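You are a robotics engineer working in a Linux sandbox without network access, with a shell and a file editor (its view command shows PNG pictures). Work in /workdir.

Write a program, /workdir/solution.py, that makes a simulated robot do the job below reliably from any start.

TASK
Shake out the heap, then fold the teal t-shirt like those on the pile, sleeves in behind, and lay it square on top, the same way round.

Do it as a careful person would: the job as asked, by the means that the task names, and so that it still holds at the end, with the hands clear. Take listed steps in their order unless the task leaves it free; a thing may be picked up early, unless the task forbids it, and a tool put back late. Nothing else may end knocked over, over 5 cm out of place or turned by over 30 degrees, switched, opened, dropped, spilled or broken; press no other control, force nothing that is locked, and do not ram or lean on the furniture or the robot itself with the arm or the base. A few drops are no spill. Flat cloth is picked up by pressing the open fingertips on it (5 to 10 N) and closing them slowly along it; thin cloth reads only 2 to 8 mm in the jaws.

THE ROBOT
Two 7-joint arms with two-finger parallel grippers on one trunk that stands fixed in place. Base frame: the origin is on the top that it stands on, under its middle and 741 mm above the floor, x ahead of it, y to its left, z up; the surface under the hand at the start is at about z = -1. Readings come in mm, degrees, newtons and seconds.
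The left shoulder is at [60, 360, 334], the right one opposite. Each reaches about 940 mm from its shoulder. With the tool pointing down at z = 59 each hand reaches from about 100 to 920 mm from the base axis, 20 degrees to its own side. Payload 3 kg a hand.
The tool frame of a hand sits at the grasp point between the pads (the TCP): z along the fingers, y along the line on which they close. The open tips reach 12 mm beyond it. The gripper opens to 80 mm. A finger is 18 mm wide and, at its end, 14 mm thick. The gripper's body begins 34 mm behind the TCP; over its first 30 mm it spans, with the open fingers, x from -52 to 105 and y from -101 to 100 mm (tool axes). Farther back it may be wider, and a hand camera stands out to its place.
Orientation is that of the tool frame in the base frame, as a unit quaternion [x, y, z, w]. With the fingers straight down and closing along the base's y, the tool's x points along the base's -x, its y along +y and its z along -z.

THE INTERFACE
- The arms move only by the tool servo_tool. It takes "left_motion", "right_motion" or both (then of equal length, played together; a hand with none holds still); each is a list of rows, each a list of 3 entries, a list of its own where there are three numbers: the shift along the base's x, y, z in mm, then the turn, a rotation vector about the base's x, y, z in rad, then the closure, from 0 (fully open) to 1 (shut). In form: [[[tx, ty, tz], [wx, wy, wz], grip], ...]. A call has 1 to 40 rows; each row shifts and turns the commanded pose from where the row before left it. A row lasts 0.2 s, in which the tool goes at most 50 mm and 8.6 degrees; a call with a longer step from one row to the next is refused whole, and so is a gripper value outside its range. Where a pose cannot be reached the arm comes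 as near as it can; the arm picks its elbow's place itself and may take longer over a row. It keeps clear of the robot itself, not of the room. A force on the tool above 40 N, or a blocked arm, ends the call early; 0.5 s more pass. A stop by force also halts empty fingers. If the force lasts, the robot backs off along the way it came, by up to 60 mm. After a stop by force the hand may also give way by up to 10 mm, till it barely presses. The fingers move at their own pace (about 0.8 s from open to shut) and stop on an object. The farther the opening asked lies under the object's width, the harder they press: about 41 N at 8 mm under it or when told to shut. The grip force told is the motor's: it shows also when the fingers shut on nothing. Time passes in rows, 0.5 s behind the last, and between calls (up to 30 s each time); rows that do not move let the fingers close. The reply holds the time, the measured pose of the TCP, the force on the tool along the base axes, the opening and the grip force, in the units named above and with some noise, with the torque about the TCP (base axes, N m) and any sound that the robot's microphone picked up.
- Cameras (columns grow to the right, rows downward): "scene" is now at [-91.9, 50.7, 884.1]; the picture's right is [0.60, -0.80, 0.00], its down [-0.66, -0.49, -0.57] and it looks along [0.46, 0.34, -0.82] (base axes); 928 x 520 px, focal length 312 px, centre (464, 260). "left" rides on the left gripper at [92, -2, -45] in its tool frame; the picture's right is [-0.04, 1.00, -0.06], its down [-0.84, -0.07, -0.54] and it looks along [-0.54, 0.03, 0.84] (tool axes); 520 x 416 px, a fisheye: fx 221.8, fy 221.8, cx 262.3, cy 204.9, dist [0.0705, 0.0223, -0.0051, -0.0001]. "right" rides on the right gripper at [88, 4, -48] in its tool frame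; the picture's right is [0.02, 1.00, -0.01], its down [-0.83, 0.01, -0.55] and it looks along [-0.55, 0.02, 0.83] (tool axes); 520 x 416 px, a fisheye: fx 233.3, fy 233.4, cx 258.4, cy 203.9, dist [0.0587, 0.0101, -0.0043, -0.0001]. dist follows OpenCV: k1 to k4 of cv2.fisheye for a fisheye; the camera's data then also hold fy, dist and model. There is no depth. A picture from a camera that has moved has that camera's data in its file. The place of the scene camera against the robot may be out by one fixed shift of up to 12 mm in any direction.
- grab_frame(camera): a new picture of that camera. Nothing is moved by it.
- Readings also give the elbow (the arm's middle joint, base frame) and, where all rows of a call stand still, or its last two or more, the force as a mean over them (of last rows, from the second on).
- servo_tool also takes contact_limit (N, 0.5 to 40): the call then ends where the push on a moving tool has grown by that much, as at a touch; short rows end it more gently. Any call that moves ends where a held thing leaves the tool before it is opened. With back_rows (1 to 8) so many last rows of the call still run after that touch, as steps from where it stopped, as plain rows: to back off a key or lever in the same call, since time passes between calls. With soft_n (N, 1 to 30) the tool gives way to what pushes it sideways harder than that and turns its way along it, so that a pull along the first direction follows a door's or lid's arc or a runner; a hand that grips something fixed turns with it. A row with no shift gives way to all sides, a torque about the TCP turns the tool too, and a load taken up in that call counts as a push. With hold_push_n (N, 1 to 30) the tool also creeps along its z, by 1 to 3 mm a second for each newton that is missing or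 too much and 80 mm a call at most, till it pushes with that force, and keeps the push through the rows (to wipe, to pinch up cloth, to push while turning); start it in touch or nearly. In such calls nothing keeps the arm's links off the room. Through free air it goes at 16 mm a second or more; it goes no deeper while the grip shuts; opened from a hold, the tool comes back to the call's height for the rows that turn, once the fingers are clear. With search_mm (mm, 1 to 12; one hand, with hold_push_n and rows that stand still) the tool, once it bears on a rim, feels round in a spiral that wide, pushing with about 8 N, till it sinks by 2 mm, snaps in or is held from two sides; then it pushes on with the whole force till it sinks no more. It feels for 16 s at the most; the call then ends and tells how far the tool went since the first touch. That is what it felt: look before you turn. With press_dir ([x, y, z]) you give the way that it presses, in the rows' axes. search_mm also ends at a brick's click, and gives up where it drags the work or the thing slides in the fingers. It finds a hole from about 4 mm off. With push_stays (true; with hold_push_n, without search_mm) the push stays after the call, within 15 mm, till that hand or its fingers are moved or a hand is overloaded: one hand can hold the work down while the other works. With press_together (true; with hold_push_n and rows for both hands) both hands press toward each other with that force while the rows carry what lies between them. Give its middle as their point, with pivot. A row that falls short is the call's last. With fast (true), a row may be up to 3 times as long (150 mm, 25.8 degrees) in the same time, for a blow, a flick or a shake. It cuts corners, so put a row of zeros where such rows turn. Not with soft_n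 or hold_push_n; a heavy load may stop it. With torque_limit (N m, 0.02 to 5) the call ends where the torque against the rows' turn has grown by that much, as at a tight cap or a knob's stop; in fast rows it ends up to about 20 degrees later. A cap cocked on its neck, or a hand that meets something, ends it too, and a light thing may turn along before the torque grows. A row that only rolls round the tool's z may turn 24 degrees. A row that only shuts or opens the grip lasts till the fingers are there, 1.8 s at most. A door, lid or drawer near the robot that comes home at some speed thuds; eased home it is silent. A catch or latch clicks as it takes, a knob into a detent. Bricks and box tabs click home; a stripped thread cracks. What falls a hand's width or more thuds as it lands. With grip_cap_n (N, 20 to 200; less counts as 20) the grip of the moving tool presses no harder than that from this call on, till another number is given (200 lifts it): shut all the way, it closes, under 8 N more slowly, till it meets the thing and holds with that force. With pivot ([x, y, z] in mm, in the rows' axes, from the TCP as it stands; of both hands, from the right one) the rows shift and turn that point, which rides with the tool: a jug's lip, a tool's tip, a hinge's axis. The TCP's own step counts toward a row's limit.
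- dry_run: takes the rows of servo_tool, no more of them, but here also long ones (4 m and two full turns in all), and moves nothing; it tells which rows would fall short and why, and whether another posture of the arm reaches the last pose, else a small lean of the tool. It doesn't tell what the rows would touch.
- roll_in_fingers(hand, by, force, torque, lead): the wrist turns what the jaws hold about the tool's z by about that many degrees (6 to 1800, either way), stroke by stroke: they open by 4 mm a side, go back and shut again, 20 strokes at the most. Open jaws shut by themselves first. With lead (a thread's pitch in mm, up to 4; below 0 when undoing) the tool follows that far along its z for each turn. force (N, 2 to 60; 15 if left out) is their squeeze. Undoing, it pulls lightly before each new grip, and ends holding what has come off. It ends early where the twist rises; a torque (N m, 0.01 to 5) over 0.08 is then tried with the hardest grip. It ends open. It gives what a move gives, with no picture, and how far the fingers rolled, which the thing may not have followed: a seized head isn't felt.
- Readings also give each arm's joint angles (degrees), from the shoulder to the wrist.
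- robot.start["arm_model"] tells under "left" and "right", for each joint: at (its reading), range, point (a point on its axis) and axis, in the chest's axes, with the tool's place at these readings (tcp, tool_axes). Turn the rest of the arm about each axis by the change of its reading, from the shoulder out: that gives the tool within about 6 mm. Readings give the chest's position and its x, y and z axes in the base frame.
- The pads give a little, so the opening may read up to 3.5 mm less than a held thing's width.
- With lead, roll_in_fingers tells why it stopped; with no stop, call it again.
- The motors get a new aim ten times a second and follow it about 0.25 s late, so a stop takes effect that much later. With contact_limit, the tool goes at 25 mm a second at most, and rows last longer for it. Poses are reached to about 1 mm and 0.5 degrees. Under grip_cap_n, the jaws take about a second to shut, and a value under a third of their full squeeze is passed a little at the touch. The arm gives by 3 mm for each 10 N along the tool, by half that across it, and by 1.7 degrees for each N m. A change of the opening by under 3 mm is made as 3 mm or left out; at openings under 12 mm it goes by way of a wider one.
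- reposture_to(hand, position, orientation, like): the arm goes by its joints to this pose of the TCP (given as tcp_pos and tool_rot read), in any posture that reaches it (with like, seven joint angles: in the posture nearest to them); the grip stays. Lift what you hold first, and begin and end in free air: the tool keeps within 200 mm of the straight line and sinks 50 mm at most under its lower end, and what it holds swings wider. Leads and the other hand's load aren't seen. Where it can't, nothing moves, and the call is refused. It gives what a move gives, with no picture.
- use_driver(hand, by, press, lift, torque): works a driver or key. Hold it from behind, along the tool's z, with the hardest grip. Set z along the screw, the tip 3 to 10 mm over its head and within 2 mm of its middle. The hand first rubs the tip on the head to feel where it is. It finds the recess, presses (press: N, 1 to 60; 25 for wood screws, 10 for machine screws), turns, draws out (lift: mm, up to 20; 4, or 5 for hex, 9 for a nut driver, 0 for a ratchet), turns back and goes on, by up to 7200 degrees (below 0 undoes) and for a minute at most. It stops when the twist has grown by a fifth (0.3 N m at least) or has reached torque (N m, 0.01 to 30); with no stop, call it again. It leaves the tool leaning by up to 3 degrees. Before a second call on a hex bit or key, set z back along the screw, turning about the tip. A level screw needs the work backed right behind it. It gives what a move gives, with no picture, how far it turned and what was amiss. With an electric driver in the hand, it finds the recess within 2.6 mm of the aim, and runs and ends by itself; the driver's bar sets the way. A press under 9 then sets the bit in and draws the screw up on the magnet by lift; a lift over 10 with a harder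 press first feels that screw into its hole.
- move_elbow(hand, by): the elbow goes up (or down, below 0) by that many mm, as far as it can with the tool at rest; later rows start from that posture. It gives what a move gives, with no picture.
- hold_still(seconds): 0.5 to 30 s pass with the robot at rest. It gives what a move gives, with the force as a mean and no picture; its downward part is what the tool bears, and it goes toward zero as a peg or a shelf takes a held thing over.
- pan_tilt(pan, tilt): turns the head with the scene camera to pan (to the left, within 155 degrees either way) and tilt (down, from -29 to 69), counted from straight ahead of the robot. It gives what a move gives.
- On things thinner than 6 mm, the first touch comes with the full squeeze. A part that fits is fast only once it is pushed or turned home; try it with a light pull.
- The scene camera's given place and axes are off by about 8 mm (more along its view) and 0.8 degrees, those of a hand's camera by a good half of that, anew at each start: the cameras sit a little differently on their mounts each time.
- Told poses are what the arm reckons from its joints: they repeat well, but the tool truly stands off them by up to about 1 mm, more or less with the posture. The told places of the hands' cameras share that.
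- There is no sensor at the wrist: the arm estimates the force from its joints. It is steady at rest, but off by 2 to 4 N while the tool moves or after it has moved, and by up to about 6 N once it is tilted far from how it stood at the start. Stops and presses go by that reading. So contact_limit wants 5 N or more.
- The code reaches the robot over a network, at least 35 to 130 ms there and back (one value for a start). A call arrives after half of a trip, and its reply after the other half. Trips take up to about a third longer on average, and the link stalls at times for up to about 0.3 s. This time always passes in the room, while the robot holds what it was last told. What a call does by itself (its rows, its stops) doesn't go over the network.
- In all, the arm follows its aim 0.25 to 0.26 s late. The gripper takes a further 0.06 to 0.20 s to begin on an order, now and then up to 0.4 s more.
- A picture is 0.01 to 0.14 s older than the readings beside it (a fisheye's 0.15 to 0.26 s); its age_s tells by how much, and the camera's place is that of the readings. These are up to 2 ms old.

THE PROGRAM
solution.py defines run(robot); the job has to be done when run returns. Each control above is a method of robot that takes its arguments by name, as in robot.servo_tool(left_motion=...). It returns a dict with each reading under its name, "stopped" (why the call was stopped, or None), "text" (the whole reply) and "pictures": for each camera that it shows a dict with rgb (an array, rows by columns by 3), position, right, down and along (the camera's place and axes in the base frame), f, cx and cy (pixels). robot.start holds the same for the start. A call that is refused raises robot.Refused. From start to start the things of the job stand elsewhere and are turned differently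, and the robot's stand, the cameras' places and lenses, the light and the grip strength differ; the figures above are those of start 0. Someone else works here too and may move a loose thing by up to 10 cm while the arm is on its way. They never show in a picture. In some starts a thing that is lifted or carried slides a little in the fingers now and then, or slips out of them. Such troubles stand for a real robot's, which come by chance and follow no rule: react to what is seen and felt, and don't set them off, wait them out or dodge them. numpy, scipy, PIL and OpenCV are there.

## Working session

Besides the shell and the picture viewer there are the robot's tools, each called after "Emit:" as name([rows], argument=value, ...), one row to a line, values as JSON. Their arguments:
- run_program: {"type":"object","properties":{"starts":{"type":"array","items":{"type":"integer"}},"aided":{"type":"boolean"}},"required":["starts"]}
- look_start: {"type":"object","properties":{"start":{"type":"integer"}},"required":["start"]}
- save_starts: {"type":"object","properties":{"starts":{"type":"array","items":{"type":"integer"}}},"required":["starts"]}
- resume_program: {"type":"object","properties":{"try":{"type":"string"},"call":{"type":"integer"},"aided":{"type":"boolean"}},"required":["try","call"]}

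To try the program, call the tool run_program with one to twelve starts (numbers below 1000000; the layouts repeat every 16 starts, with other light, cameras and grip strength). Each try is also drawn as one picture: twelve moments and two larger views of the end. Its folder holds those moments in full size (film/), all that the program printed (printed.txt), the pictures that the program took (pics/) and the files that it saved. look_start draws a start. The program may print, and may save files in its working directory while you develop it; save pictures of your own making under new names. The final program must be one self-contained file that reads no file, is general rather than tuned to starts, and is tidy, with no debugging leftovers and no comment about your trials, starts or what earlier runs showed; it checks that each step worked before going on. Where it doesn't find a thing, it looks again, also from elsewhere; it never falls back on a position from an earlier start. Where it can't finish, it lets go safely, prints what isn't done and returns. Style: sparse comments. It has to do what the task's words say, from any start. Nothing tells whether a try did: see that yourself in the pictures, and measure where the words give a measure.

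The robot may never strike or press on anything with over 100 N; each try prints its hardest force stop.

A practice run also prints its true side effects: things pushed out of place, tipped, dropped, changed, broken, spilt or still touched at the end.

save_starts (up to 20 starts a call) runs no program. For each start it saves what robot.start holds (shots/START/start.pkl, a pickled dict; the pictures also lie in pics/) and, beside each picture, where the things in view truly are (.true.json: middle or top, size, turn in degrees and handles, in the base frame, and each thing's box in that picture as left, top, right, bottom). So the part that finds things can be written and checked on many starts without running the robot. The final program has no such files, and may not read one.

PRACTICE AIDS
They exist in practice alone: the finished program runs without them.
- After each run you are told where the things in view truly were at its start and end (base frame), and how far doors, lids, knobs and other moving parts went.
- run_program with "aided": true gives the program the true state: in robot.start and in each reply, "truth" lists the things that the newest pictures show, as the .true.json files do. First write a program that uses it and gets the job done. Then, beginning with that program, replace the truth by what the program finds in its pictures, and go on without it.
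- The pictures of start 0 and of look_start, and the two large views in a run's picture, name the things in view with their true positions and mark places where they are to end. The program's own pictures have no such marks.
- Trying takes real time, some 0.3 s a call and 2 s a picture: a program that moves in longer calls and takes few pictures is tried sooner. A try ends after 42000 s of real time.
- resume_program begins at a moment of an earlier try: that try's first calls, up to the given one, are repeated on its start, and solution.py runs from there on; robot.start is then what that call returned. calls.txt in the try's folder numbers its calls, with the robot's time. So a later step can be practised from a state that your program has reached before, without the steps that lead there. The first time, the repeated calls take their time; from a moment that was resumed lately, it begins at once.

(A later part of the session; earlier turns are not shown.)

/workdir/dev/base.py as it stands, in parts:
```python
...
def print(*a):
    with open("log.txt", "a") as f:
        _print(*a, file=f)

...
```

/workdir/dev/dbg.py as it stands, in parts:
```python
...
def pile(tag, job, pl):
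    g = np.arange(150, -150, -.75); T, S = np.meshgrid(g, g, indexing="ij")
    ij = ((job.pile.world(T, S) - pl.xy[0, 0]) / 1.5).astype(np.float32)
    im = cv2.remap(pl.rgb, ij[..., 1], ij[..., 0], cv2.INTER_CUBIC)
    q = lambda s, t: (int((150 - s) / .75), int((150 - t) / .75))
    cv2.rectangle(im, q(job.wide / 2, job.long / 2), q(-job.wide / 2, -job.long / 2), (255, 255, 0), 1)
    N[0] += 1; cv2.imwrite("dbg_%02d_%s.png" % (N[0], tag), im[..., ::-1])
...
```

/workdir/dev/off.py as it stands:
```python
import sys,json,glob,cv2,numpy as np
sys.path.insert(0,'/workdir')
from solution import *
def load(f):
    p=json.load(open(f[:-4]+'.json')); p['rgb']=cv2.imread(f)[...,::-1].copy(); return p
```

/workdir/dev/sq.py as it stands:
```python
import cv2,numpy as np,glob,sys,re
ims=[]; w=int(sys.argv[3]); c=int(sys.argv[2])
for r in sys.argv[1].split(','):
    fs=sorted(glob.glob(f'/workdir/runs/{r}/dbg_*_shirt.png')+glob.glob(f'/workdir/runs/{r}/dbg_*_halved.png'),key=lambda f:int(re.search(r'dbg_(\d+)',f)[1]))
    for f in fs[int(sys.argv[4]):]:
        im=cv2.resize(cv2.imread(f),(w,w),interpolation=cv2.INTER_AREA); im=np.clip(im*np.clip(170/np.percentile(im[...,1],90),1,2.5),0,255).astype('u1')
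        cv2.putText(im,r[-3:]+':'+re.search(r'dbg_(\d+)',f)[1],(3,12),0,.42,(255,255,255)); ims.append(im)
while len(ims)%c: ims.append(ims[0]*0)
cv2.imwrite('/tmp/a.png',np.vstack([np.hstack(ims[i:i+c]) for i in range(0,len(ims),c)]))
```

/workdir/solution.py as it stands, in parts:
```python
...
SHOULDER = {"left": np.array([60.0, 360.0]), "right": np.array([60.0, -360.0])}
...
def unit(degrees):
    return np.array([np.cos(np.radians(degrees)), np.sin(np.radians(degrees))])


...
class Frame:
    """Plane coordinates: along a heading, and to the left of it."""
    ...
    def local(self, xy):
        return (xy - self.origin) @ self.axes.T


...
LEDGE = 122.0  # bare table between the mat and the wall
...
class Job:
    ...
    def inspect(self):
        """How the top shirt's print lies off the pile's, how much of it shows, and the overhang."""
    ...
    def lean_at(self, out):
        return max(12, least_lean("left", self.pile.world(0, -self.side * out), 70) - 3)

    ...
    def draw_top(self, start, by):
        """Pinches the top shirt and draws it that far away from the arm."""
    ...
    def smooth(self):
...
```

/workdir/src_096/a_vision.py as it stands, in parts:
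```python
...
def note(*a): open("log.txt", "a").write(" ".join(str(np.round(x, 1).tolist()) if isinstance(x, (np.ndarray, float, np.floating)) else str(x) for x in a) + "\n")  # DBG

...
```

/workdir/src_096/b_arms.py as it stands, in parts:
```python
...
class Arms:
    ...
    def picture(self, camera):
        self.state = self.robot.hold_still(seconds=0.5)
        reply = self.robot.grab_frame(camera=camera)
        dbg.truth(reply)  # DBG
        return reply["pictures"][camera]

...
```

```bash
cd /workdir && cat dev/ev.py; python3 dev/ev.py 096 4
```

```text
# ev.py RUN[,RUN] cols [all] : pile-frame views of the end of unaided runs, from their pictures
import sys,os,re; sys.path.insert(0,'/workdir/dev')
from off import *
ims=[]
for d in sorted([x for r in sys.argv[1].split(',') for x in glob.glob(f'/workdir/runs/{r}*')],key=lambda d:int(re.search(r'start(\d+)',d)[1])):
    fs=sorted(glob.glob(d+'/pics/*_left.png'),key=lambda f:int(os.path.basename(f).split('_')[0]))[1:]; P=[load(f) for f in fs]
    fr=find_pile(Plan(P[0],22,SHOULDER['left']+270*unit(90),400))[0]
    a,b=np.mgrid[-80:30:3,-55:55:3].reshape(2,-1)
    top=level_of(P[1:3],fr.world(a,b),np.arange(0,120.))
    fr,L,W=find_pile(Plan(P[2],top-12,fr.origin,260)); art=fr.local(find_print(Plan(P[2],top,fr.origin,200))[0])
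    same=[i for i in range(3,len(P)) if length(np.array(P[i]['position'])-P[2]['position'])<25 and length(np.array(P[i-1]['position'])-P[1]['position'])<30]
    for i in (same if len(sys.argv)>3 else same[-1:]):
        z=level_of(P[i-1:i+1],fr.world(a,b),np.arange(0,150.))
        pl=Plan(P[i],top+12,fr.origin,260); m,sh=find_print(Plan(P[i],z,fr.origin,200))
        loc=fr.local(pl.outline(min(pl.cloths,key=lambda c:length(pl.xy[c].mean(0)-fr.origin))))
        print(d.split('start')[1],'pile %dx%d'%(L,W),'thick %d'%(z-top),'print',np.round(fr.local(m)-art),'shown %.2f'%sh,'extent',np.round(loc.min(0)),np.round(loc.max(0)))
        g=np.arange(150,-150,-.75); T,S=np.meshgrid(g,g,indexing='ij')
        u,v=project(P[i],np.dstack([fr.world(T,S),0*T+top+12]))
        im=cv2.remap(P[i]['rgb'],u.astype('f4'),v.astype('f4'),cv2.INTER_CUBIC)
        im=np.clip(im*np.clip(190/np.percentile(im[100:300,100:300].max(2),80),1,2.2),0,255).astype('u1')
        q=lambda s,t:(int((150-s)/.75),int((150-t)/.75))
        cv2.rectangle(im,q(W/2,L/2),q(-W/2,-L/2),(255,255,0),1); cv2.putText(im,d.split('start')[1],(3,16),0,.55,(0,0,0),2)
        ims.append(im[...,::-1])
c=int(sys.argv[2])
while len(ims)%c: ims.append(ims[0]*0)
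cv2.imwrite('/tmp/a.png',np.vstack([np.hstack(ims[i:i+c]) for i in range(0,len(ims),c)]))
1000 pile 209x180 thick 21 print [ 2. -7.] shown 0.96 extent [-113.  -88.] [115. 104.]
1001 pile 209x182 thick 21 print [-1.  3.] shown 0.97 extent [-108.  -84.] [107. 100.]
1002 pile 211x182 thick 19 print [2. 1.] shown 0.94 extent [-116.  -91.] [103.  85.]
1003 pile 212x183 thick 22 print [ -2. -18.] shown 0.98 extent [-123. -117.] [105.  86.]
1004 pile 211x182 thick 18 print [ 5. -7.] shown 0.99 extent [-110.  -97.] [118.  88.]
1005 pile 211x184 thick 19 print [ 7. -4.] shown 0.92 extent [-112.  -93.] [103.  92.]
1006 pile 211x184 thick 20 print [1. 7.] shown 0.95 extent [-118.  -87.] [106.  89.]
1007 pile 211x182 thick 24 print [11. -7.] shown 0.88 extent [-114.  -93.] [105.  84.]
1008 pile 210x181 thick 19 print [-1.  7.] shown 0.99 extent [-114.  -93.] [111.  94.]
1009 pile 211x184 thick 23 print [ -6. -12.] shown 0.94 extent [-120.  -98.] [103.  91.]
1010 pile 213x185 thick 20 print [3. 5.] shown 0.98 extent [-119.  -92.] [117. 107.]
1011 pile 210x183 thick 21 print [ 0. -3.] shown 0.89 extent [-130. -102.] [103.  85.]
```

View /tmp/a.png

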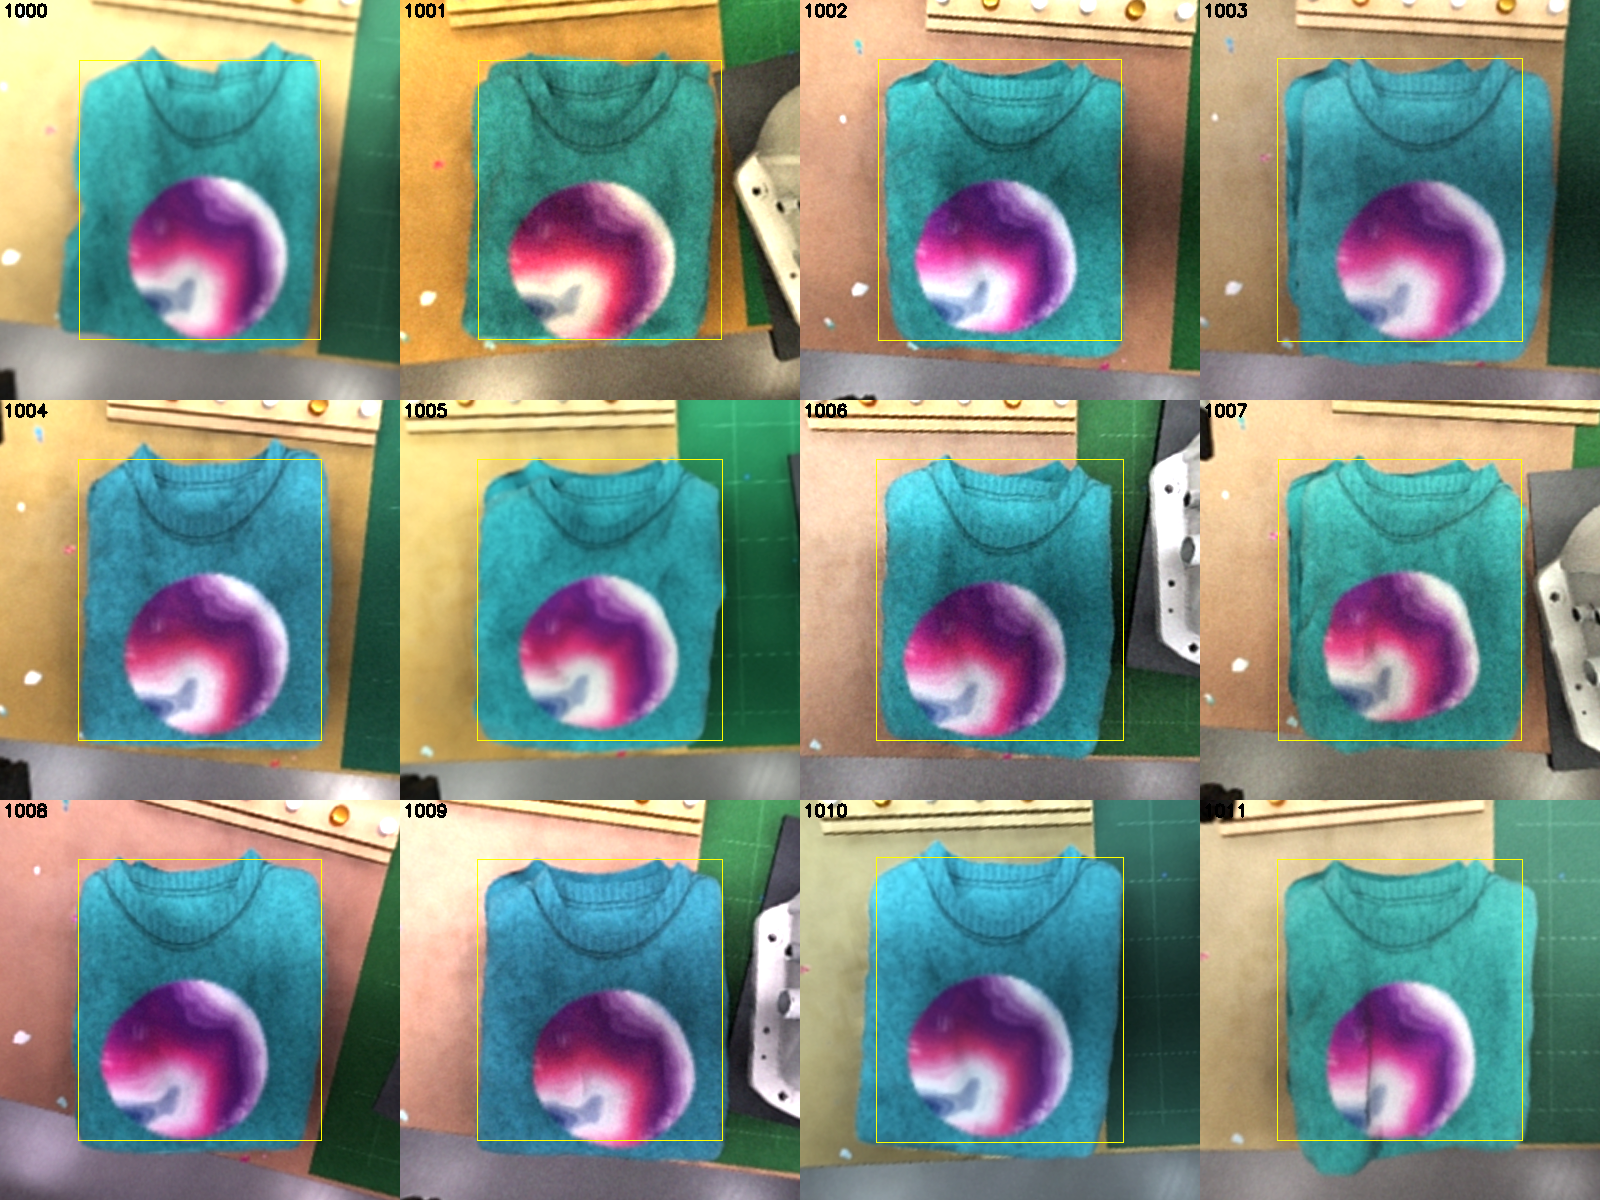

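```bash
cd /workdir && python3 dev/st.py 077,078,082,088 all
```

```text
start    c1    pk first  wmean  wmax outer inner  fold neckx necky  nrel  turn thick shown
  112    82   175   -42   169   177    88   -89  -118    95    -4    -2     1    27    94
  113    80   159   -58   171   175    89   -86  -112    90    -5    -4     1    27    96
  114    80   172   -27   170   180    81   -99  -111    97    -3     4    -1    26    98
  115    75   174   -51   174   183    98   -85  -112    97    15     5    -2    29    98
  116    77   163   -27   156   161    82   -79  -104   106    -3    -2     1    28    96
  117    76   162   -45   158   175    76   -99  -114    95   -12    -3    -5    29    96
  118    72   165   -34   160   171    85   -86  -112   103     8     6    -2    30    98
  119   105   172   -94   169   191   104   -87  -118    93   -20   -31    -6    25    99
  120    83   174   -40   172   180    99   -81  -113    95    13     6     1    29    99
  121    81   164   -52   164   170    80   -90  -117    91   -15    -9    -2    24   100
  122    86   168   -68   182   185   108   -77  -108    99    10    -4     1    33    97
  123    84   174   -56   172   191    98   -93  -110   107    -7    -6    -5    24    97
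  124    64   142   -14   145   150    72   -78  -115    88     0     4    -1    27    98
  125    79   158   -43   166   175    87   -88  -112    91   -19   -17    -2    26    94
  126    82   165   -53   162   166    79   -87  -115    96    -3    -1    -1    27    97
  127    80   169   -42   174   183    92   -91  -121    92    -1    -1     2    24    99
  147    74   164   -46   160   162    82   -80  -116    92    -5    -6     0    26    95
  148    87   172   -63   168   179    80   -99  -115    94   -16   -10    -3    26    96
  149    88   168   -56   171   174    76   -98  -118    90   -29   -19    -1    29    93
  150    74   175   -68   174   180   101   -79  -112    92     3   -11    -2    30    99
  152    68   168   -34   160   162    77   -85  -109   103    -7    -2    -0    22    97
  153    86   165   -48   165   167    72   -95  -112    95   -24   -14     1    25    95
  154    74   161   -44   163   173    85   -88  -111   101    -1     0     3    28    97
  155    78   174   -52   178   191    88  -103  -118    93   -13    -6    -4    26    90
  156    79   165   -66   167   188    99   -89  -110    92   -14   -23    -6    31    94
  157    77   171   -30   164   175    84   -91  -116    96     0     6     3    27    97
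  158    65   167   -16   158   164    72   -92  -111    84   -17    -6    -2    34    94
  159    72   173   -36   169   185    85  -100  -110    99    -9    -6    -5    28    97
  176    82   166   -54   169   171    76   -95  -120    98   -20   -12    -1    27    96
  177    75   165   -45   171   180    91   -89  -107    97     9    10     1    27    97
  178    80   161   -60   178   186    99   -87  -111    98     1    -6    -2    28    94
  179    82   149   -40   162   178    86   -92  -109    96   -22   -18    -4    25    95
  180    71   167   -20   166   183    89   -94  -114    98    13    17     5    29    98
  181    74   164   -34   154   172    86   -86  -110    94   -13   -14    -5    33    86
  182    77   163   -56   157   164    93   -71  -121    89    12     0     2    27    99
  183    93   177   -95   178   196    99   -97  -112    98   -25   -30    -5    26    98
  184    73   164     4   154   158    88   -70  -100    98   -14   -21    -1    26    81
  185    74   181   -34   158   164    80   -84  -109    98    -7    -3    -2    31    97
  186    77   167   -38   168   177    84   -93  -119    95    -8    -3    -2    26    99
  147    79   167   -46   166   175    87   -89  -113    96    -6    -6    -1    27    96
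   26     7     7    19     8    10     9     8     4     5    11    10     3     2     4
  112    64   142   -95   145   150    72  -103  -121    84   -29   -31    -6    22    81
  186   105   181     4   182   196   108   -70  -100   107    15    17     5    34   100
```

```bash
cd /workdir && for s in 176 177 178 181 184; do grep piletruth runs/088_start$s/log.txt | tail -1; grep "^   truth" runs/088_start$s/log.txt | tail -1; grep -E "^(halved|jaws|crease|packet|print)" runs/088_start$s/log.txt; done; grep -h "^VAR" runs/0[67]*/log.txt | sort | uniq -c; ls dev; cat shots/0/pics/*scene*.true.json 2>/dev/null | python3 -c "
import json,sys
d=json.load(sys.stdin)
for t in (d if isinstance(d,list) else d.get('things',d)):
    if 'shirt' in json.dumps(t): print(t)
"
```

```text
   piletruth corners (-102,79,8)(-108,-58,8)(91,-91,15)(100,93,16) top 19
   truth corners (-101,76,47)(-120,-91,38)(91,-95,35)(83,76,44) top 61 own (74,22,37)(46,-65,47)(12,49,27)(2,-47,32) neck (98,-20,41) open 0.27
halved [499.1, 114.9] 181.1 neck [222.4, 0.4] 210.8 body 324.0 [112.7, -231.1]
crease 81.9 [123.7, 238.7]
packet 222.4 166.1
print 9.3 -54.1 shown 92.3 over 34.5 top 36.0
print 5.8 -19.3 shown 94.7 over 18.7 top 29.0
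print 3.1 -18.0 shown 95.9 over 17.2 top 17.0
   piletruth corners (-98,77,3)(-105,-60,4)(93,-94,11)(103,91,11) top 15
   truth corners (-102,79,33)(-107,-83,46)(94,-89,38)(83,91,32) top 57 own (78,55,29)(69,-64,37)(21,41,23)(2,-48,30) neck (97,9,34) open 0.26
halved [470.2, 51.4] 182.0 neck [221.4, 11.2] 211.4 body 335.0 [125.4, -233.6]
crease 75.4 [105.7, 237.5]
packet 221.4 164.9
print 0.9 -45.1 shown 93.7 over 32.9 top 31.0
print -1.4 6.6 shown 97.4 over 16.7 top 23.0
print -1.4 6.6 shown 97.1 over 10.8 top 16.0
   piletruth corners (-107,-56,7)(92,-88,14)(102,95,15)(-101,81,6) top 18
   truth corners (-111,-76,39)(86,-87,39)(76,94,35)(-104,99,30) top 62 own (76,72,42)(59,-43,39)(8,44,33)(-1,-26,38) neck (98,1,38) open 0.27
halved [467.8, 63.9] 179.0 neck [225.0, 1.5] 211.5 body 325.5 [121.7, -236.3]
crease 80.0 [112.2, 229.7]
packet 225.0 160.9
print 8.6 -59.7 shown 94.0 over 36.6 top 38.0
print 7.6 -1.2 shown 91.6 over 14.2 top 30.0
print 3.1 -2.9 shown 93.8 over 14.3 top 18.0
   piletruth corners (-99,85,2)(-106,-53,3)(93,-86,9)(102,99,11) top 13
   truth corners (-110,-67,33)(81,-86,47)(97,69,32)(-97,86,34) top 59 own (73,45,35)(63,-60,36)(24,41,24)(3,-33,29) neck (94,-13,32) open 0.24
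halved [476.6, 32.7] 175.0 neck [213.6, 10.8] 212.0 body 323.6 [124.5, -234.7]
crease 74.5 [113.0, 219.4]
packet 213.6 163.8
print 3.1 -34.4 shown 87.7 over 29.0 top 39.0
print 6.1 -1.0 shown 77.2 over 17.6 top 34.0
print 9.2 -2.2 shown 86.1 over 13.2 top 25.0
   piletruth corners (-98,69,-1)(-104,-69,2)(95,-100,8)(129,56,6) top 11
   truth corners (-100,88,31)(-97,-70,30)(99,-70,33)(93,81,27) top 55 own (73,30,32)(45,-32,24)(17,46,25)(21,-47,40) neck (98,-14,33) open 0.25
halved [465.3, 38.3] 176.6 neck [218.9, 8.3] 211.0 body 313.5 [122.6, -228.8]
crease 72.7 [123.1, 216.3]
packet 218.9 164.2
print 19.4 3.7 shown 67.1 over 25.3 top 46.0
print 10.1 12.3 shown 81.0 over 16.1 top 25.0
      4 VAR bite 14
      4 VAR bite 8
     36 VAR full 0
      8 VAR full 1
     11 VAR full 2
      9 VAR inside 48
      3 VAR inside 54
      9 VAR jaws 70
      3 VAR jaws 76
     20 VAR mess 0
     13 VAR mess 1
      4 VAR near 10
     15 VAR near 14
      6 VAR near 80
      6 VAR near 88
      4 VAR pin 72
      6 VAR pin 74
      7 VAR pin 77
     10 VAR pin 80
      1 VAR pinz 12
      3 VAR pinz 15
    207 VAR setbacks 1
     96 VAR setbacks 3
    197 VAR setbacks 4
      6 VAR shift 4
      6 VAR shift 8
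     24 VAR stop 2
     10 VAR stop 5
     10 VAR stop 6
     32 VAR stop 9
      6 VAR up 14
      6 VAR up 4
__pycache__
base.py
build.sh
clean.py
dbg.py
e1.py
e10.py
e11.py
e12.py
e13.py
e14.py
e15.py
e16.py
e17.py
e18.py
e19.py
e2.py
e20.py
e21.py
e22.py
e23.py
e24.py
e25.py
e26.py
e27.py
e28.py
e29.py
e3.py
e30.py
e31.py
e32.py
e33.py
e34.py
e35.py
e36.py
e37.py
e38.py
e39.py
e4.py
e40.py
e41.py
e42.py
e43.py
e44.py
e45.py
e46.py
e5.py
e6.py
e7.py
e8.py
e9.py
ev.py
evhem.py
ext.py
fin.py
kin.py
lg.sh
lint.py
m.py
mkhem.py
mont.py
off.py
p.py
pick.py
pick2.py
pk.py
ptops.py
q.py
qs.py
r.py
raw.py
reg.py
rep.py
s.sh
s1.py
seq.py
show.sh
showhem.py
sq.py
st.py
stitch.py
t1.py
t2.py
tail_ridge.py
tops.py
vars.json
vis.py
{'name': 'teal t-shirt', 'centre': [365.0, 460.0, 31.0], 'corners': [[255.0, 487.0, 2.0], [438.0, 357.0, 7.0], [471.0, 441.0, 0.0], [273.0, 540.0, 2.0]], 'top_z': 110.0, 'own_corners': [[289.0, 437.0, 0.0], [357.0, 462.0, 0.0], [436.0, 376.0, 0.0], [294.0, 522.0, 0.0]], 'lies_open': 0.21, 'neck': [451.0, 458.0, 4.0], 'box': [414, 227, 485, 277]}
```

```bash
cd /workdir && python3 - <<'E'
import glob,re
for d in sorted(glob.glob('runs/07[789]*')+glob.glob('runs/08*')+glob.glob('runs/09[0-5]*')):
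    try: L=open(d+'/log.txt').read().splitlines()
    except: continue
    s=''
    for l in L:
        if l.startswith('print'):
            t=l.split(); s+=' [%4.0f %4.0f %3.0f%% o%2.0f t%2.0f]'%(float(t[1]),float(t[2]),float(t[4]),float(t[6]),float(t[8]))
        if '.pinch_top<draw_top' in l: s+=' g'+re.search(r' g([\d.]+)',l)[1]
        if '.pat<' in l and not s.endswith('pat'): s+=' pat'
    if s: print(d[5:],s)
E
```

```text
077_start112  [  -2  -42  92% o30 t46] [  -1   -3  94% o22 t34] pat [  -3   -2  94% o18 t21]
077_start113  [   4  -58  90% o34 t33] [   7   -3  90% o15 t29] pat [   1   -3  96% o11 t19]
077_start114  [   1  -27  93% o32 t40] [   0   -8  97% o24 t32] pat [   0   -8  98% o21 t21]
077_start115  [   5  -51  93% o33 t39] [   4   12  97% o19 t33] pat [   1   12  98% o12 t19]
077_start116  [  26  -27  90% o23 t39] [  25   -9  92% o19 t31] pat [  20   -4  96% o15 t21]
077_start117  [   4  -45  89% o31 t40] [   2  -12  95% o19 t34] pat [   2   -7  96% o15 t18]
077_start118  [  13  -34  96% o25 t44] [  13    8  93% o23 t37] pat [  11    6  98% o19 t22]
077_start119  [  -4  -94  66% o39 t33] [  -6  -31  94% o19 t28] [  -6  -17  95% o22 t33] pat [  -7  -20  99% o21 t16]
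077_start120  [   6  -40  88% o35 t37] [   1   15  99% o19 t31] pat [   1   14  99% o13 t19]
077_start121  [   2  -52  94% o28 t36] [   2  -15  99% o15 t28] pat [   0  -14 100% o10 t17]
077_start123  [  10  -56  94% o35 t40] [  12   -3  96% o22 t31] pat [  12   -3  97% o19 t21]
077_start126  [  -2  -53  94% o28 t40] [  -2   -3  99% o20 t34] pat [   0    0  97% o13 t19]
078_start122  [   2  -68  88% o35 t38] [   2    3  96% o20 t24] pat [   2    1  97% o20 t16]
078_start124  [   2  -14  98% o14 t41] [   1   15  95% o16 t39] pat [   2   16  98% o10 t24]
078_start125  [   6  -43  94% o25 t39] [   8   -2  90% o17 t29] pat [   5   -1  94% o10 t18]
078_start127  [  -2  -42  97% o34 t39] [  -6   -6  98% o25 t33] pat [  -7   -8  99% o21 t20]
082_start147  [   3  -46  95% o32 t36] [   3    3  93% o23 t27] pat [  -0    4  95% o16 t16]
082_start148  [   2  -63  89% o40 t41] [   1  -20  95% o23 t33] pat [  -2  -18  96% o20 t19]
082_start149  [  -1  -56  90% o28 t34] [   1  -30  95% o22 t29] [  -0  -29  93% o21 t30] pat [  -3  -21  93% o20 t21]
082_start150  [  -0  -68  84% o36 t40] [   1   -5  99% o28 t29] pat [  -2   -3  99% o24 t16]
082_start152  [   6  -34  98% o23 t36] [   6   -6  96% o20 t35] pat [   3   -6  97% o15 t24]
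082_start153  [  -0  -48  90% o33 t41] [  -1  -19  94% o19 t35] pat [  -2  -18  95% o17 t22]
082_start154  [  10  -44  92% o34 t39] [   8   -5  94% o21 t30] pat [   7   -5  97% o13 t18]
082_start155  [   2  -52  92% o40 t37] [   4   -9  90% o19 t29] pat [   4   -8  90% o17 t17]
082_start156  [   3  -66  86% o36 t33] [  -2   -3  93% o21 t27] pat [  -4   -4  94% o18 t17]
082_start157  [   2  -30  96% o23 t41] [   2   -6  95% o20 t34] pat [   1   -6  97% o16 t21]
082_start158  [   2  -16  76% o39 t42] [  -5   -4  93% o30 t34] pat [  -8   -0  94% o22 t25]
082_start159  [   4  -36  98% o33 t35] [   5   -3  94% o20 t29] pat [   5   -3  97% o20 t16]
088_start176  [   9  -54  92% o34 t36] [   6  -19  95% o19 t29] pat [   3  -18  96% o17 t17]
088_start177  [   1  -45  94% o33 t31] [  -1    7  97% o17 t23] pat [  -1    7  97% o11 t16]
088_start178  [   9  -60  94% o37 t38] [   8   -1  92% o14 t30] pat [   3   -3  94% o14 t18]
088_start179  [  10  -40  89% o19 t39] [  12   -2  92% o15 t37] pat [  11   -2  95% o11 t23]
088_start180  [   9  -20  95% o24 t38] [   7    7  95% o16 t33] pat [   5    7  98% o14 t19]
088_start181  [   3  -34  88% o29 t39] [   6   -1  77% o18 t34] pat [   9   -2  86% o13 t25]
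088_start182  [  -2  -56  92% o30 t40] [  -3    5  98% o22 t36] pat [  -3    3  99% o16 t21]
088_start183  [  -0  -95  53% o36 t37] [   3  -46  95% o29 t30] [   2  -34  96% o21 t26] pat [   1  -26  98% o15 t16]
088_start184  [  19    4  67% o25 t46] pat [  10   12  81% o16 t25]
088_start185  [   7  -34  88% o23 t53] [   5   -0  97% o18 t41] pat [   5   -0  97% o13 t24]
088_start186  [  -2  -38  98% o30 t40] [  -3   -1  96% o25 t36] pat [  -5   -0  99% o18 t22]
089_start184  [  11   39  92% o33 t30] pat [   8   41  92% o28 t23]
090_start184  [  14  -22  70% o26 t34] pat [   7  -19  76% o21 t22]
091_start184  [  13   24  86% o23 t31] pat [  10   29  90% o20 t22]
092_start184  [  15  -37  72% o26 t29] [  11  -24  85% o26 t28] [   6    0  91% o26 t28] pat [   3   -1  92% o22 t19]
093_start187  [   4  -17  91% o23 t38] g7.7 [   3   -6  95% o24 t38] pat [   0    0  98% o16 t24]
093_start189  [  11  -35  88% o36 t40] g7.6 [   7    1  99% o25 t41] pat [   8   -5 100% o23 t28]
093_start191  [   6  -58  77% o29 t41] g8.1 [   3   -4  94% o20 t36] pat [   0   -6  97% o16 t26]
093_start192  [  17  -51  88% o26 t44] g8.2 [  13    0  95% o20 t39] pat [  15   -0  97% o14 t24]
093_start193  [  -6 -198   0% o70 t19]
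093_start194  [  -4  -62  88% o30 t36] g7.1 [  -2  -12  97% o23 t30] pat [  -4  -11  97% o17 t17]
093_start195  [  12  -62  87% o35 t40] g9.0 [  12  -16  94% o18 t32] pat [  10  -16  94% o15 t22] [  10  -16  94% o15 t21] [   9  -35  93% o33 t32] g5.0 [   7  -12  90% o24 t27] pat [   4  -10  92% o22 t20]
093_start196  [  23  -28  68% o22 t33] g4.9 [  18    0  83% o10 t28] pat [  12    3  88% o 8 t19]
093_start197  [  11   -4  52% o29 t44] pat [  16   -8  82% o23 t24]
093_start198  [  -1  -44  98% o28 t37] g2.6 g3.8 g6.9 [  -2   -7  92% o24 t31] pat [  -6   -5  98% o21 t18]
094_start199  [   7  -35  94% o34 t42] g7.6 [   4   -2  94% o19 t36] pat [   1    3  98% o15 t20]
094_start200  [  15  -40  92% o22 t44] g7.5 [  14   -6  96% o20 t37] pat [  14   -4  97% o14 t24]
094_start201  [  12  -47  88% o26 t46] g7.7 [  10   -8  99% o21 t40] pat [   8   -9  99% o17 t27]
094_start202  [  -2  -52  92% o35 t37] g8.3 [  -2   -1  98% o19 t30] pat [  -2    0  99% o13 t16] [  -2    0  99% o14 t17]
094_start203  [ -13  -38  86% o38 t35] g8.6 [ -10    9  86% o23 t31] pat [ -15    8  91% o18 t20]
094_start204  [  -1  -23  88% o17 t43] g4.5 [  -1    3  92% o 8 t36] pat [  -1    3  96% o 6 t25]
094_start205  [   2  -45  79% o28 t38] g7.6 [  -0    3  96% o17 t32] pat [  -4    6  97% o14 t20]
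094_start206  [  75 -211   0% o94 t13] [  -1   -9  98% o32 t40] pat [  -1   -4  98% o25 t29]
094_start207  [  15  -39  81% o33 t42] g4.2 [  14    1  95% o18 t42] pat [  12    4  98% o14 t29]
094_start208  [   8   -7  86% o32 t36] pat [   5    1  95% o22 t21] [   4    1  95% o22 t21] [   9    4  95% o18 t29] pat [   6    6  97% o18 t23]
094_start209  [   0  -11  98% o20 t36] pat [   0   -5  98% o15 t22]
094_start210  [  21  -10  74% o23 t35] pat [  26   -6  93% o18 t19]
```

```bash
cd /workdir && cat dev/build.sh; ls -t dev | head -12; tail -42 runs/092_start184/solution.py; head -5 runs/092_start184/log.txt | cut -c1-200; head -3 runs/092_start184/calls.txt
```

```text
cd /workdir && cat src/a_vision.py src/b_arms.py src/c_job.py > solution.py && python3 -c "import ast;ast.parse(open('/workdir/solution.py').read())"
vars.json
qs.py
ext.py
pick2.py
pick.py
sq.py
st.py
lg.sh
__pycache__
dbg.py
showhem.py
evhem.py

    def smooth(self):
        try:
            self.pat()
        except Setback:
            self.let_go()
        along, out, shown, overhang = self.inspect()
        if max(abs(along), abs(out)) > 30 or overhang > 35 or shown < 0.7:
            if dbg.var("redo", 0) == 0: return note("BAD")  # DBG
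            raise Rumpled("the shirt does not lie square on the pile")


def run(robot):
    job = Job(robot)
    steps = [(job.survey, "finding the mat"), (job.measure_pile, "finding the pile"),
             (job.fold_hem, "shaking out and halving the shirt"), (job.fold_first_side, "folding the first side"),
             (job.fold_second_side, "folding the second side"), (job.stack, "laying it on the pile"),
             (job.square_up, "squaring it"), (job.smooth, "smoothing it")]
    at, failed = 0, []
    while at < len(steps) and len(failed) < dbg.var("setbacks", 10):
        try:
            steps[at][0]()
            at += 1
            if dbg.var("stop", 9) == at: return  # DBG
        except (Setback, robot.Refused) as trouble:
            note("SETBACK", trouble, __import__("traceback").format_exc())  # DBG
            print(f"Setback in {steps[at][1]}: {trouble}")
            job.let_go()
            failed.append(at)
            if isinstance(trouble, Rumpled) or failed[-3:] == [at] * 3:
                at = min(at, 2)
    if at < len(steps):
        print("Not done:", ", ".join(name for _, name in steps[at:]))
    else:
        print("The shirt lies folded on the pile.")


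def run(robot):
    j = Job(robot); j.table = -7.9; j.wall = Frame((495.8 + LEDGE) * unit(-8.8), -8.8)
    j.pile = Frame((50.9, 639.5), -1.9); j.long, j.wide, j.pile_top, j.art, j.side = 210., 181.7, 37., np.array([-42.6, 2.6]), -1
    dbg.FRAME[:] = j.pile.origin, j.pile.angle
    j.draw_top(dbg.var("a", 55), dbg.var("b", 22)); j.square_up(); j.smooth()
VAR a -25
VAR b -20
  .travel<draw_top t=259/2 l[42, 614, 124] g44.1 f[1, 1, -1] q[-76, -14, -18, 168, -9, 47, -88] 
  .draw_top<run t=268/145 l[42, 615, 54] g3.5 f[0, 0, 0] q[-74, 4, -19, 167, 0, 30, -94] 
  .draw_top<run t=272/200 l[42, 615, 49] g3.5 f[0, 0, 2] q[-73, 5, -19, 166, 0, 30, -95] 
1 1.6 s pan_tilt
2 3.5 s servo_tool
3 5.4 s servo_tool
```

```bash
cd /workdir && for r in 096_start1003 088_start176 082_start149 082_start153 082_start148 096_start1011; do echo == $r; tail -32 runs/$r/calls.txt | tr '\n' ';' | sed 's/servo_tool/S/g; s/hold_still/H/g; s/grab_frame/G/g'; echo; done; nproc; free -g | head -2
```

```text
== 096_start1003
114 252.8 s S;115 253.6 s S;116 257.8 s S;117 259.9 s reposture_to;118 261.0 s H;119 261.1 s G;120 262.9 s S;121 265.1 s reposture_to;122 266.2 s H;123 266.4 s G;124 270.8 s S;125 279.4 s S;126 281.0 s S;127 282.2 s S;128 283.6 s S;129 287.8 s S;130 288.9 s H;131 289.0 s G;132 290.8 s S;133 292.1 s reposture_to;134 293.2 s H;135 293.3 s G;136 295.4 s S;137 304.1 s S;138 310.3 s S;139 311.4 s S;140 313.2 s S;141 314.4 s H;142 314.4 s G;143 316.2 s S;144 317.5 s H;145 317.6 s G;
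== 088_start176
108 241.7 s S;109 242.7 s S;110 243.6 s S;111 246.6 s S;112 248.5 s reposture_to;113 249.6 s H;114 249.7 s G;115 251.5 s S;116 252.6 s H;117 252.8 s G;118 256.1 s S;119 259.3 s S;120 260.9 s S;121 262.1 s S;122 263.5 s S;123 267.3 s S;124 268.4 s H;125 268.5 s G;126 270.4 s S;127 271.8 s reposture_to;128 272.9 s H;129 273.0 s G;130 275.1 s S;131 283.8 s S;132 290.0 s S;133 291.2 s S;134 293.1 s S;135 294.2 s H;136 294.3 s G;137 296.2 s S;138 297.3 s H;139 297.4 s G;
== 082_start149
125 278.6 s G;126 282.0 s S;127 290.7 s S;128 299.1 s S;129 308.5 s S;130 310.1 s S;131 311.3 s S;132 312.8 s S;133 315.8 s S;134 317.0 s H;135 317.1 s G;136 319.0 s S;137 320.1 s H;138 320.2 s G;139 323.7 s S;140 327.9 s S;141 331.9 s S;142 335.8 s S;143 337.4 s S;144 338.6 s S;145 340.1 s S;146 343.1 s S;147 351.7 s S;148 357.9 s S;149 359.1 s S;150 360.9 s S;151 362.0 s H;152 362.1 s G;153 363.9 s S;154 365.3 s reposture_to;155 366.4 s H;156 366.5 s G;
== 082_start153
105 235.7 s H;106 237.9 s S;107 239.1 s S;108 239.9 s S;109 244.1 s S;110 245.2 s H;111 245.4 s G;112 247.2 s S;113 248.3 s H;114 248.4 s G;115 252.9 s S;116 257.0 s S;117 265.8 s S;118 267.4 s S;119 273.0 s S;120 274.4 s S;121 278.7 s S;122 279.8 s H;123 279.9 s G;124 281.7 s S;125 282.8 s H;126 282.9 s G;127 285.1 s S;128 293.7 s S;129 299.9 s S;130 301.1 s S;131 302.9 s S;132 304.0 s H;133 304.1 s G;134 305.9 s S;135 307.0 s H;136 307.1 s G;
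== 082_start148
111 247.2 s H;112 249.1 s S;113 250.3 s S;114 251.2 s S;115 254.3 s S;116 255.4 s H;117 255.5 s G;118 257.3 s S;119 258.4 s H;120 258.5 s G;121 261.9 s S;122 266.1 s S;123 270.0 s S;124 271.6 s S;125 272.8 s S;126 274.2 s S;127 277.2 s S;128 278.3 s H;129 278.4 s G;130 280.2 s S;131 281.3 s H;132 281.4 s G;133 283.6 s S;134 292.3 s S;135 298.5 s S;136 299.7 s S;137 301.5 s S;138 302.6 s H;139 302.7 s G;140 304.5 s S;141 305.6 s H;142 305.7 s G;
== 096_start1011
97 202.7 s S;98 207.7 s S;99 210.5 s S;100 211.6 s H;101 211.7 s G;102 215.3 s S;103 217.7 s S;104 223.3 s S;105 224.3 s S;106 226.9 s S;107 228.2 s H;108 230.4 s S;109 231.4 s S;110 232.3 s S;111 235.3 s S;112 236.4 s reposture_to;113 237.5 s H;114 237.6 s G;115 239.4 s S;116 240.5 s H;117 240.6 s G;118 242.7 s S;119 251.3 s S;120 257.6 s S;121 258.8 s S;122 260.6 s S;123 262.0 s reposture_to;124 263.1 s H;125 263.2 s G;126 265.0 s S;127 266.1 s H;128 266.2 s G;
2
               total        used        free      shared  buff/cache   available
Mem:               3           0           3           0           0           3
```

```bash
cd /workdir && cat > dev/tail_sq.py <<'E'


def run(robot):
    import glob, json
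    d = sorted(glob.glob("/workdir/runs/08[28]_start%d" % dbg.START))[0]
    L = open(d + "/log.txt").read().splitlines()
    num = lambda l: [float(x) for x in re.findall(r"-?\d+\.?\d*", l)]
    t, a, o = num([l for l in L if l.startswith("survey")][-1])
    p = num([l for l in L if l.startswith("pile ")][-1])
    j = Job(robot); j.table = t; j.wall = Frame((o + LEDGE) * unit(a), a)
    j.art, j.pile = np.array(p[:2]), Frame(p[2:4], p[4]); j.long, j.wide, j.pile_top = p[5:]
    j.side = np.sign(j.pile.local(SHOULDER["left"])[1])
    dbg.FRAME[:] = j.pile.origin, j.pile.angle
    for limit in (10, 12):
        out = j.inspect()[1] + 3
        if out > -limit: break
        note("DRAW", min(12 - out, 50), "lean", j.lean_at(24))
        j.draw_top(24, min(12 - out, 50))
    j.smooth()
E
bash dev/build.sh && cat dev/tail_sq.py >> solution.py; grep "^pile " runs/082_start149/log.txt runs/088_start176/log.txt; tail -42 runs/088_start183/calls.txt | tr '\n' ';' | sed 's/servo_tool/S/g; s/hold_still/H/g; s/grab_frame/G/g'
```

```text
runs/082_start149/log.txt:pile [-43.0, 3.2] [142.3, 559.2] -5.1 210.4 184.2 37.0
runs/082_start149/log.txt:pile [-43.0, 3.1] [142.6, 559.4] -5.2 210.0 183.8 37.0
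runs/088_start176/log.txt:pile [-43.7, 3.5] [-77.3, 627.5] 25.3 210.8 182.1 35.0
runs/088_start176/log.txt:pile [-42.3, 2.8] [-77.7, 627.8] 25.3 211.5 182.5 35.0
130 285.3 s S;131 286.9 s S;132 288.0 s S;133 289.4 s S;134 292.4 s S;135 293.4 s H;136 293.5 s G;137 296.0 s S;138 297.4 s reposture_to;139 298.4 s H;140 298.5 s G;141 301.8 s S;142 306.3 s S;143 309.9 s S;144 313.9 s S;145 315.6 s S;146 316.8 s S;147 318.9 s S;148 321.9 s S;149 322.9 s H;150 323.0 s G;151 324.8 s S;152 325.8 s H;153 325.9 s G;154 329.1 s S;155 333.9 s S;156 337.7 s S;157 341.3 s S;158 342.9 s S;159 344.1 s S;160 345.4 s S;161 348.4 s S;162 357.2 s S;163 363.3 s S;164 364.5 s S;165 366.3 s S;166 367.6 s reposture_to;167 368.7 s H;168 368.7 s G;169 370.5 s S;170 371.6 s H;171 371.6 s G;
```

Emit:
resume_program(try="088_start176", call=129, aided=true)

```text
start 176: the program ran to its end; ended at 341 s after 30 calls; force stops 0; side effects: none; picture: runs/097_start176/film.png
truly, at the start (base frame, mm): teal t-shirt middle [365.0, 460.0, 31.0], its own corners (two of the hem, then the upper outer ends) [[289.0, 437.0, 0.0], [357.0, 462.0, 0.0], [436.0, 376.0, 0.0], [294.0, 522.0, 0.0]], the middle of its top edge [451.0, 458.0, 4.0], 21% lying open; centre cap middle [239.0, 645.0, 18.0], turned 101.0 degrees; clock movement middle [296.0, 733.0, 31.0], turned -79.0 degrees; hour hand middle [192.0, 622.0, 16.0], turned -169.0 degrees; dial nut middle [227.0, 704.0, 16.0], turned 101.0 degrees; hour marker middle [158.0, 558.0, 15.0], turned 101.0 degrees; yellow towel middle [488.0, -278.0, 23.0], its own corners [[384.0, -259.0, 21.0], [464.0, -347.0, 0.0], [582.0, -244.0, 0.0], [415.0, -225.0, 0.0]], 19% lying open; quarter marker middle [150.0, 598.0, 15.0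], turned 101.0 degrees; clock parts board middle [213.0, 671.0, 8.0], turned -79.0 degrees; hour marker middle [143.0, 637.0, 15.0], turned 101.0 degrees; rubber washer middle [216.0, 763.0, 15.0], turned 101.0 degrees; hour marker middle [117.0, 550.0, 15.0], turned 101.0 degrees; hour marker middle [135.0, 676.0, 15.0], turned 101.0 degrees
truly, at the end (base frame, mm): teal t-shirt middle [-88.0, 612.0, 39.0], its own corners (two of the hem, then the upper outer ends) [[-19.0, 680.0, 37.0], [-10.0, 589.0, 46.0], [-87.0, 676.0, 27.0], [-55.0, 586.0, 31.0]], the middle of its top edge [19.0, 652.0, 41.0], 27% lying open; folded teal t-shirt middle [-76.0, 628.0, 22.0]; folded teal t-shirt middle [-73.0, 636.0, 7.0]; quarter marker middle [86.0, 708.0, 15.0], turned 101.0 degrees; hour marker middle [79.0, 747.0, 15.0], turned 101.0 degrees; hour marker middle [94.0, 668.0, 15.0], turned 101.0 degrees; hour marker middle [101.0, 629.0, 15.0], turned 101.0 degrees; quarter marker middle [109.0, 590.0, 15.0], turned 101.0 degrees; quarter marker middle [127.0, 715.0, 15.0], turned 101.0 degrees; hour marker middle [120.0, 755.0, 15.0], turned 101.0 degrees; hour marker middle [135.0, 676.0, 15.0], turned 101.0 degrees; hour marker middle [143.0, 637.0, 15.0], turned 101.0 degrees; hour marker middle [117.0, 550.0, 15.0], turned 101.0 degrees; quarter marker middle [150.0, 598.0, 15.0], turned 101.0 degrees; minute hand middle [171.0, 733.0, 16.0], turned -169.0 degrees; hour marker middle [158.0, 558.0, 15.0], turned 101.0 degrees
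```

Emit:
resume_program(try="082_start149", call=138, aided=true)

```text
start 149: the program ran to its end; ended at 390 s after 30 calls; force stops 0; side effects: none; picture: runs/098_start149/film.png
truly, at the start (base frame, mm): teal t-shirt middle [483.0, 270.0, 25.0], its own corners (two of the hem, then the upper outer ends) [[409.0, 297.0, -5.0], [478.0, 276.0, -5.0], [489.0, 160.0, -5.0], [463.0, 362.0, -5.0]], the middle of its top edge [551.0, 216.0, -1.0], 20% lying open; centre cap middle [450.0, 508.0, 12.0], turned 83.0 degrees; hour hand middle [399.0, 499.0, 11.0], turned 173.0 degrees; dial nut middle [458.0, 567.0, 11.0], turned 83.0 degrees; hour marker middle [356.0, 529.0, 9.0], turned 83.0 degrees; quarter marker middle [351.0, 490.0, 9.0], turned 83.0 degrees; hour marker middle [361.0, 569.0, 9.0], turned 83.0 degrees; clock parts board middle [434.0, 540.0, 2.0], turned -97.0 degrees; hour marker middle [347.0, 450.0, 9.0], turned 83.0 degrees; clock movement middle [532.0, 573.0, 25.0], turned -97.0 degrees; quarter marker middle [366.0, 609.0, 9.0], turned 83.0 degrees; minute hand middle [413.0, 612.0, 11.0], turned 173.0 degrees; hour marker middle [315.0, 534.0, 9.0], turned 83.0 degrees; rubber washer middle [465.0, 627.0, 10.0], turned 83.0 degrees; quarter marker middle [310.0, 495.0, 9.0], turned 83.0 degrees; hour marker middle [319.0, 574.0, 9.0], turned 83.0 degrees
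truly, at the end (base frame, mm): teal t-shirt middle [126.0, 557.0, 37.0], its own corners (two of the hem, then the upper outer ends) [[218.0, 587.0, 40.0], [190.0, 482.0, 39.0], [157.0, 612.0, 24.0], [111.0, 576.0, 35.0]], the middle of its top edge [224.0, 527.0, 33.0], 25% lying open; folded teal t-shirt middle [145.0, 554.0, 17.0]; quarter marker middle [324.0, 614.0, 9.0], turned 83.0 degrees; hour marker middle [319.0, 574.0, 9.0], turned 83.0 degrees; hour marker middle [315.0, 534.0, 9.0], turned 83.0 degrees; hour marker middle [329.0, 653.0, 9.0], turned 83.0 degrees; quarter marker middle [310.0, 495.0, 9.0], turned 83.0 degrees; quarter marker middle [366.0, 609.0, 9.0], turned 83.0 degrees; hour marker middle [361.0, 569.0, 9.0], turned 83.0 degrees; hour marker middle [356.0, 529.0, 9.0], turned 83.0 degrees; yellow towel middle [403.0, -448.0, 18.0], its own corners [[310.0, -398.0, 15.0], [359.0, -506.0, -6.0], [503.0, -444.0, -6.0], [350.0, -375.0, -6.0]], 19% lying open; hour marker middle [305.0, 455.0, 9.0], turned 83.0 degrees; quarter marker middle [351.0, 490.0, 9.0], turned 83.0 degrees; hour marker middle [347.0, 450.0, 9.0], turned 83.0 degrees; minute hand middle [413.0, 612.0, 11.0], turned 173.0 degrees; hour hand middle [399.0, 499.0, 11.0], turned 173.0 degrees
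```

Emit:
resume_program(try="082_start148", call=132, aided=true)

```text
start 148: the simulator could not run this start; take another
```

```bash
cd /workdir; for d in runs/097* runs/098*; do echo == $d; grep -E "^(print|DRAW|   truth|  .pinch_top)" $d/log.txt | cut -c1-190; done; python3 dev/sq.py 097_start176,098_start149 4 400 0
```

```text
== runs/097_start176
   truth corners (-96,77,48)(-118,-91,45)(93,-94,39)(78,74,48) top 71 own (73,22,42)(47,-68,58)(11,48,32)(2,-47,45) neck (95,-20,42) open 0.25
   truth corners (-96,77,48)(-118,-91,45)(93,-94,39)(78,74,48) top 71 own (73,22,42)(47,-68,58)(11,48,32)(2,-47,45) neck (95,-20,42) open 0.25
print 5.8 -19.3 shown 94.0 over 19.2 top 31.0
DRAW 28.3 lean 12
  .pinch_top<draw_top t=291/1513 l[-95, 646, 59] g0.0 f[0, -2, 0] q[-102, 7, -15, 161, 4, 24, -96] 
  .pinch_top<draw_top t=300/1703 l[-95, 646, 55] g0.0 f[1, -1, 0] q[-105, 8, -12, 160, 2, 24, -94] 
  .pinch_top<draw_top t=304/1761 l[-95, 646, 51] g2.1 f[0, 0, 1] q[-105, 9, -12, 160, 5, 22, -96] 
   truth corners (-95,78,46)(-120,-88,48)(95,-90,48)(77,76,46) top 74 own (73,22,41)(48,-65,61)(12,47,27)(1,-47,44) neck (95,-18,41) open 0.25
   truth corners (-95,78,46)(-120,-88,48)(95,-90,48)(77,76,46) top 74 own (73,22,41)(48,-65,61)(12,47,27)(1,-47,44) neck (95,-18,41) open 0.25
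print 3.6 -13.3 shown 89.4 over 20.6 top 25.0
   truth corners (-101,78,46)(-122,-90,38)(92,-94,40)(82,78,45) top 60 own (75,22,37)(44,-64,46)(12,47,27)(2,-47,31) neck (97,-19,41) open 0.27
   truth corners (-101,78,46)(-122,-90,38)(92,-94,40)(82,78,45) top 60 own (75,22,37)(44,-64,46)(12,47,27)(2,-47,31) neck (97,-19,41) open 0.27
print 2.3 -12.6 shown 91.6 over 17.7 top 17.0
== runs/098_start149
   truth corners (-97,60,38)(-118,-95,37)(95,-99,46)(71,74,39) top 64 own (71,28,43)(55,-85,41)(9,53,24)(-31,11,38) neck (90,-38,35) open 0.25
   truth corners (-97,60,38)(-118,-95,37)(95,-99,46)(71,74,39) top 64 own (71,28,43)(55,-85,41)(9,53,24)(-31,11,38) neck (90,-38,35) open 0.25
print 1.1 -28.5 shown 92.9 over 21.0 top 30.0
DRAW 37.5 lean 20.0
  .pinch_top<draw_top t=334/2395 l[136, 584, 56] g2.4 f[-1, 0, -1] q[-44, 1, -28, 171, 10, 28, -87] 
  .pinch_top<draw_top t=343/2529 l[138, 584, 51] g3.4 f[0, 1, 1] q[-43, 2, -28, 170, 13, 28, -89] 
  .pinch_top<draw_top t=352/2726 l[136, 584, 48] g8.1 f[1, 0, 0] q[-42, 4, -28, 170, 14, 26, -90] 
   truth corners (-92,75,43)(-118,-81,53)(92,-82,50)(79,80,42) top 70 own (71,36,45)(56,-72,47)(9,53,24)(-33,15,41) neck (81,-22,35) open 0.24
   truth corners (-92,75,43)(-118,-81,53)(92,-82,50)(79,80,42) top 70 own (71,36,45)(56,-72,47)(9,53,24)(-33,15,41) neck (81,-22,35) open 0.24
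print -1.5 -0.1 shown 86.1 over 25.8 top 35.0
   truth corners (-94,77,32)(-118,-85,41)(85,-91,38)(80,81,38) top 62 own (72,34,40)(54,-72,39)(9,53,24)(-32,13,35) neck (84,-24,33) open 0.25
   truth corners (-94,77,32)(-118,-85,41)(85,-91,38)(80,81,38) top 62 own (72,34,40)(54,-72,39)(9,53,24)(-32,13,35) neck (84,-24,33) open 0.25
print -4.0 -4.9 shown 92.8 over 20.0 top 20.0Traceback (most recent call last):
  File "/workdir/dev/sq.py", line 9, in <module>
    cv2.imwrite('/tmp/a.png',np.vstack([np.hstack(ims[i:i+c]) for i in range(0,len(ims),c)]))
                             ~~~~~~~~~^^^^^^^^^^^^^^^^^^^^^^^^^^^^^^^^^^^^^^^^^^^^^^^^^^^^^^
    return _nx.concatenate(arrs, 0, dtype=dtype, casting=casting)
           ~~~~~~~~~~~~~~~^^^^^^^^^^^^^^^^^^^^^^^^^^^^^^^^^^^^^^^
ValueError: need at least one array to concatenate
```

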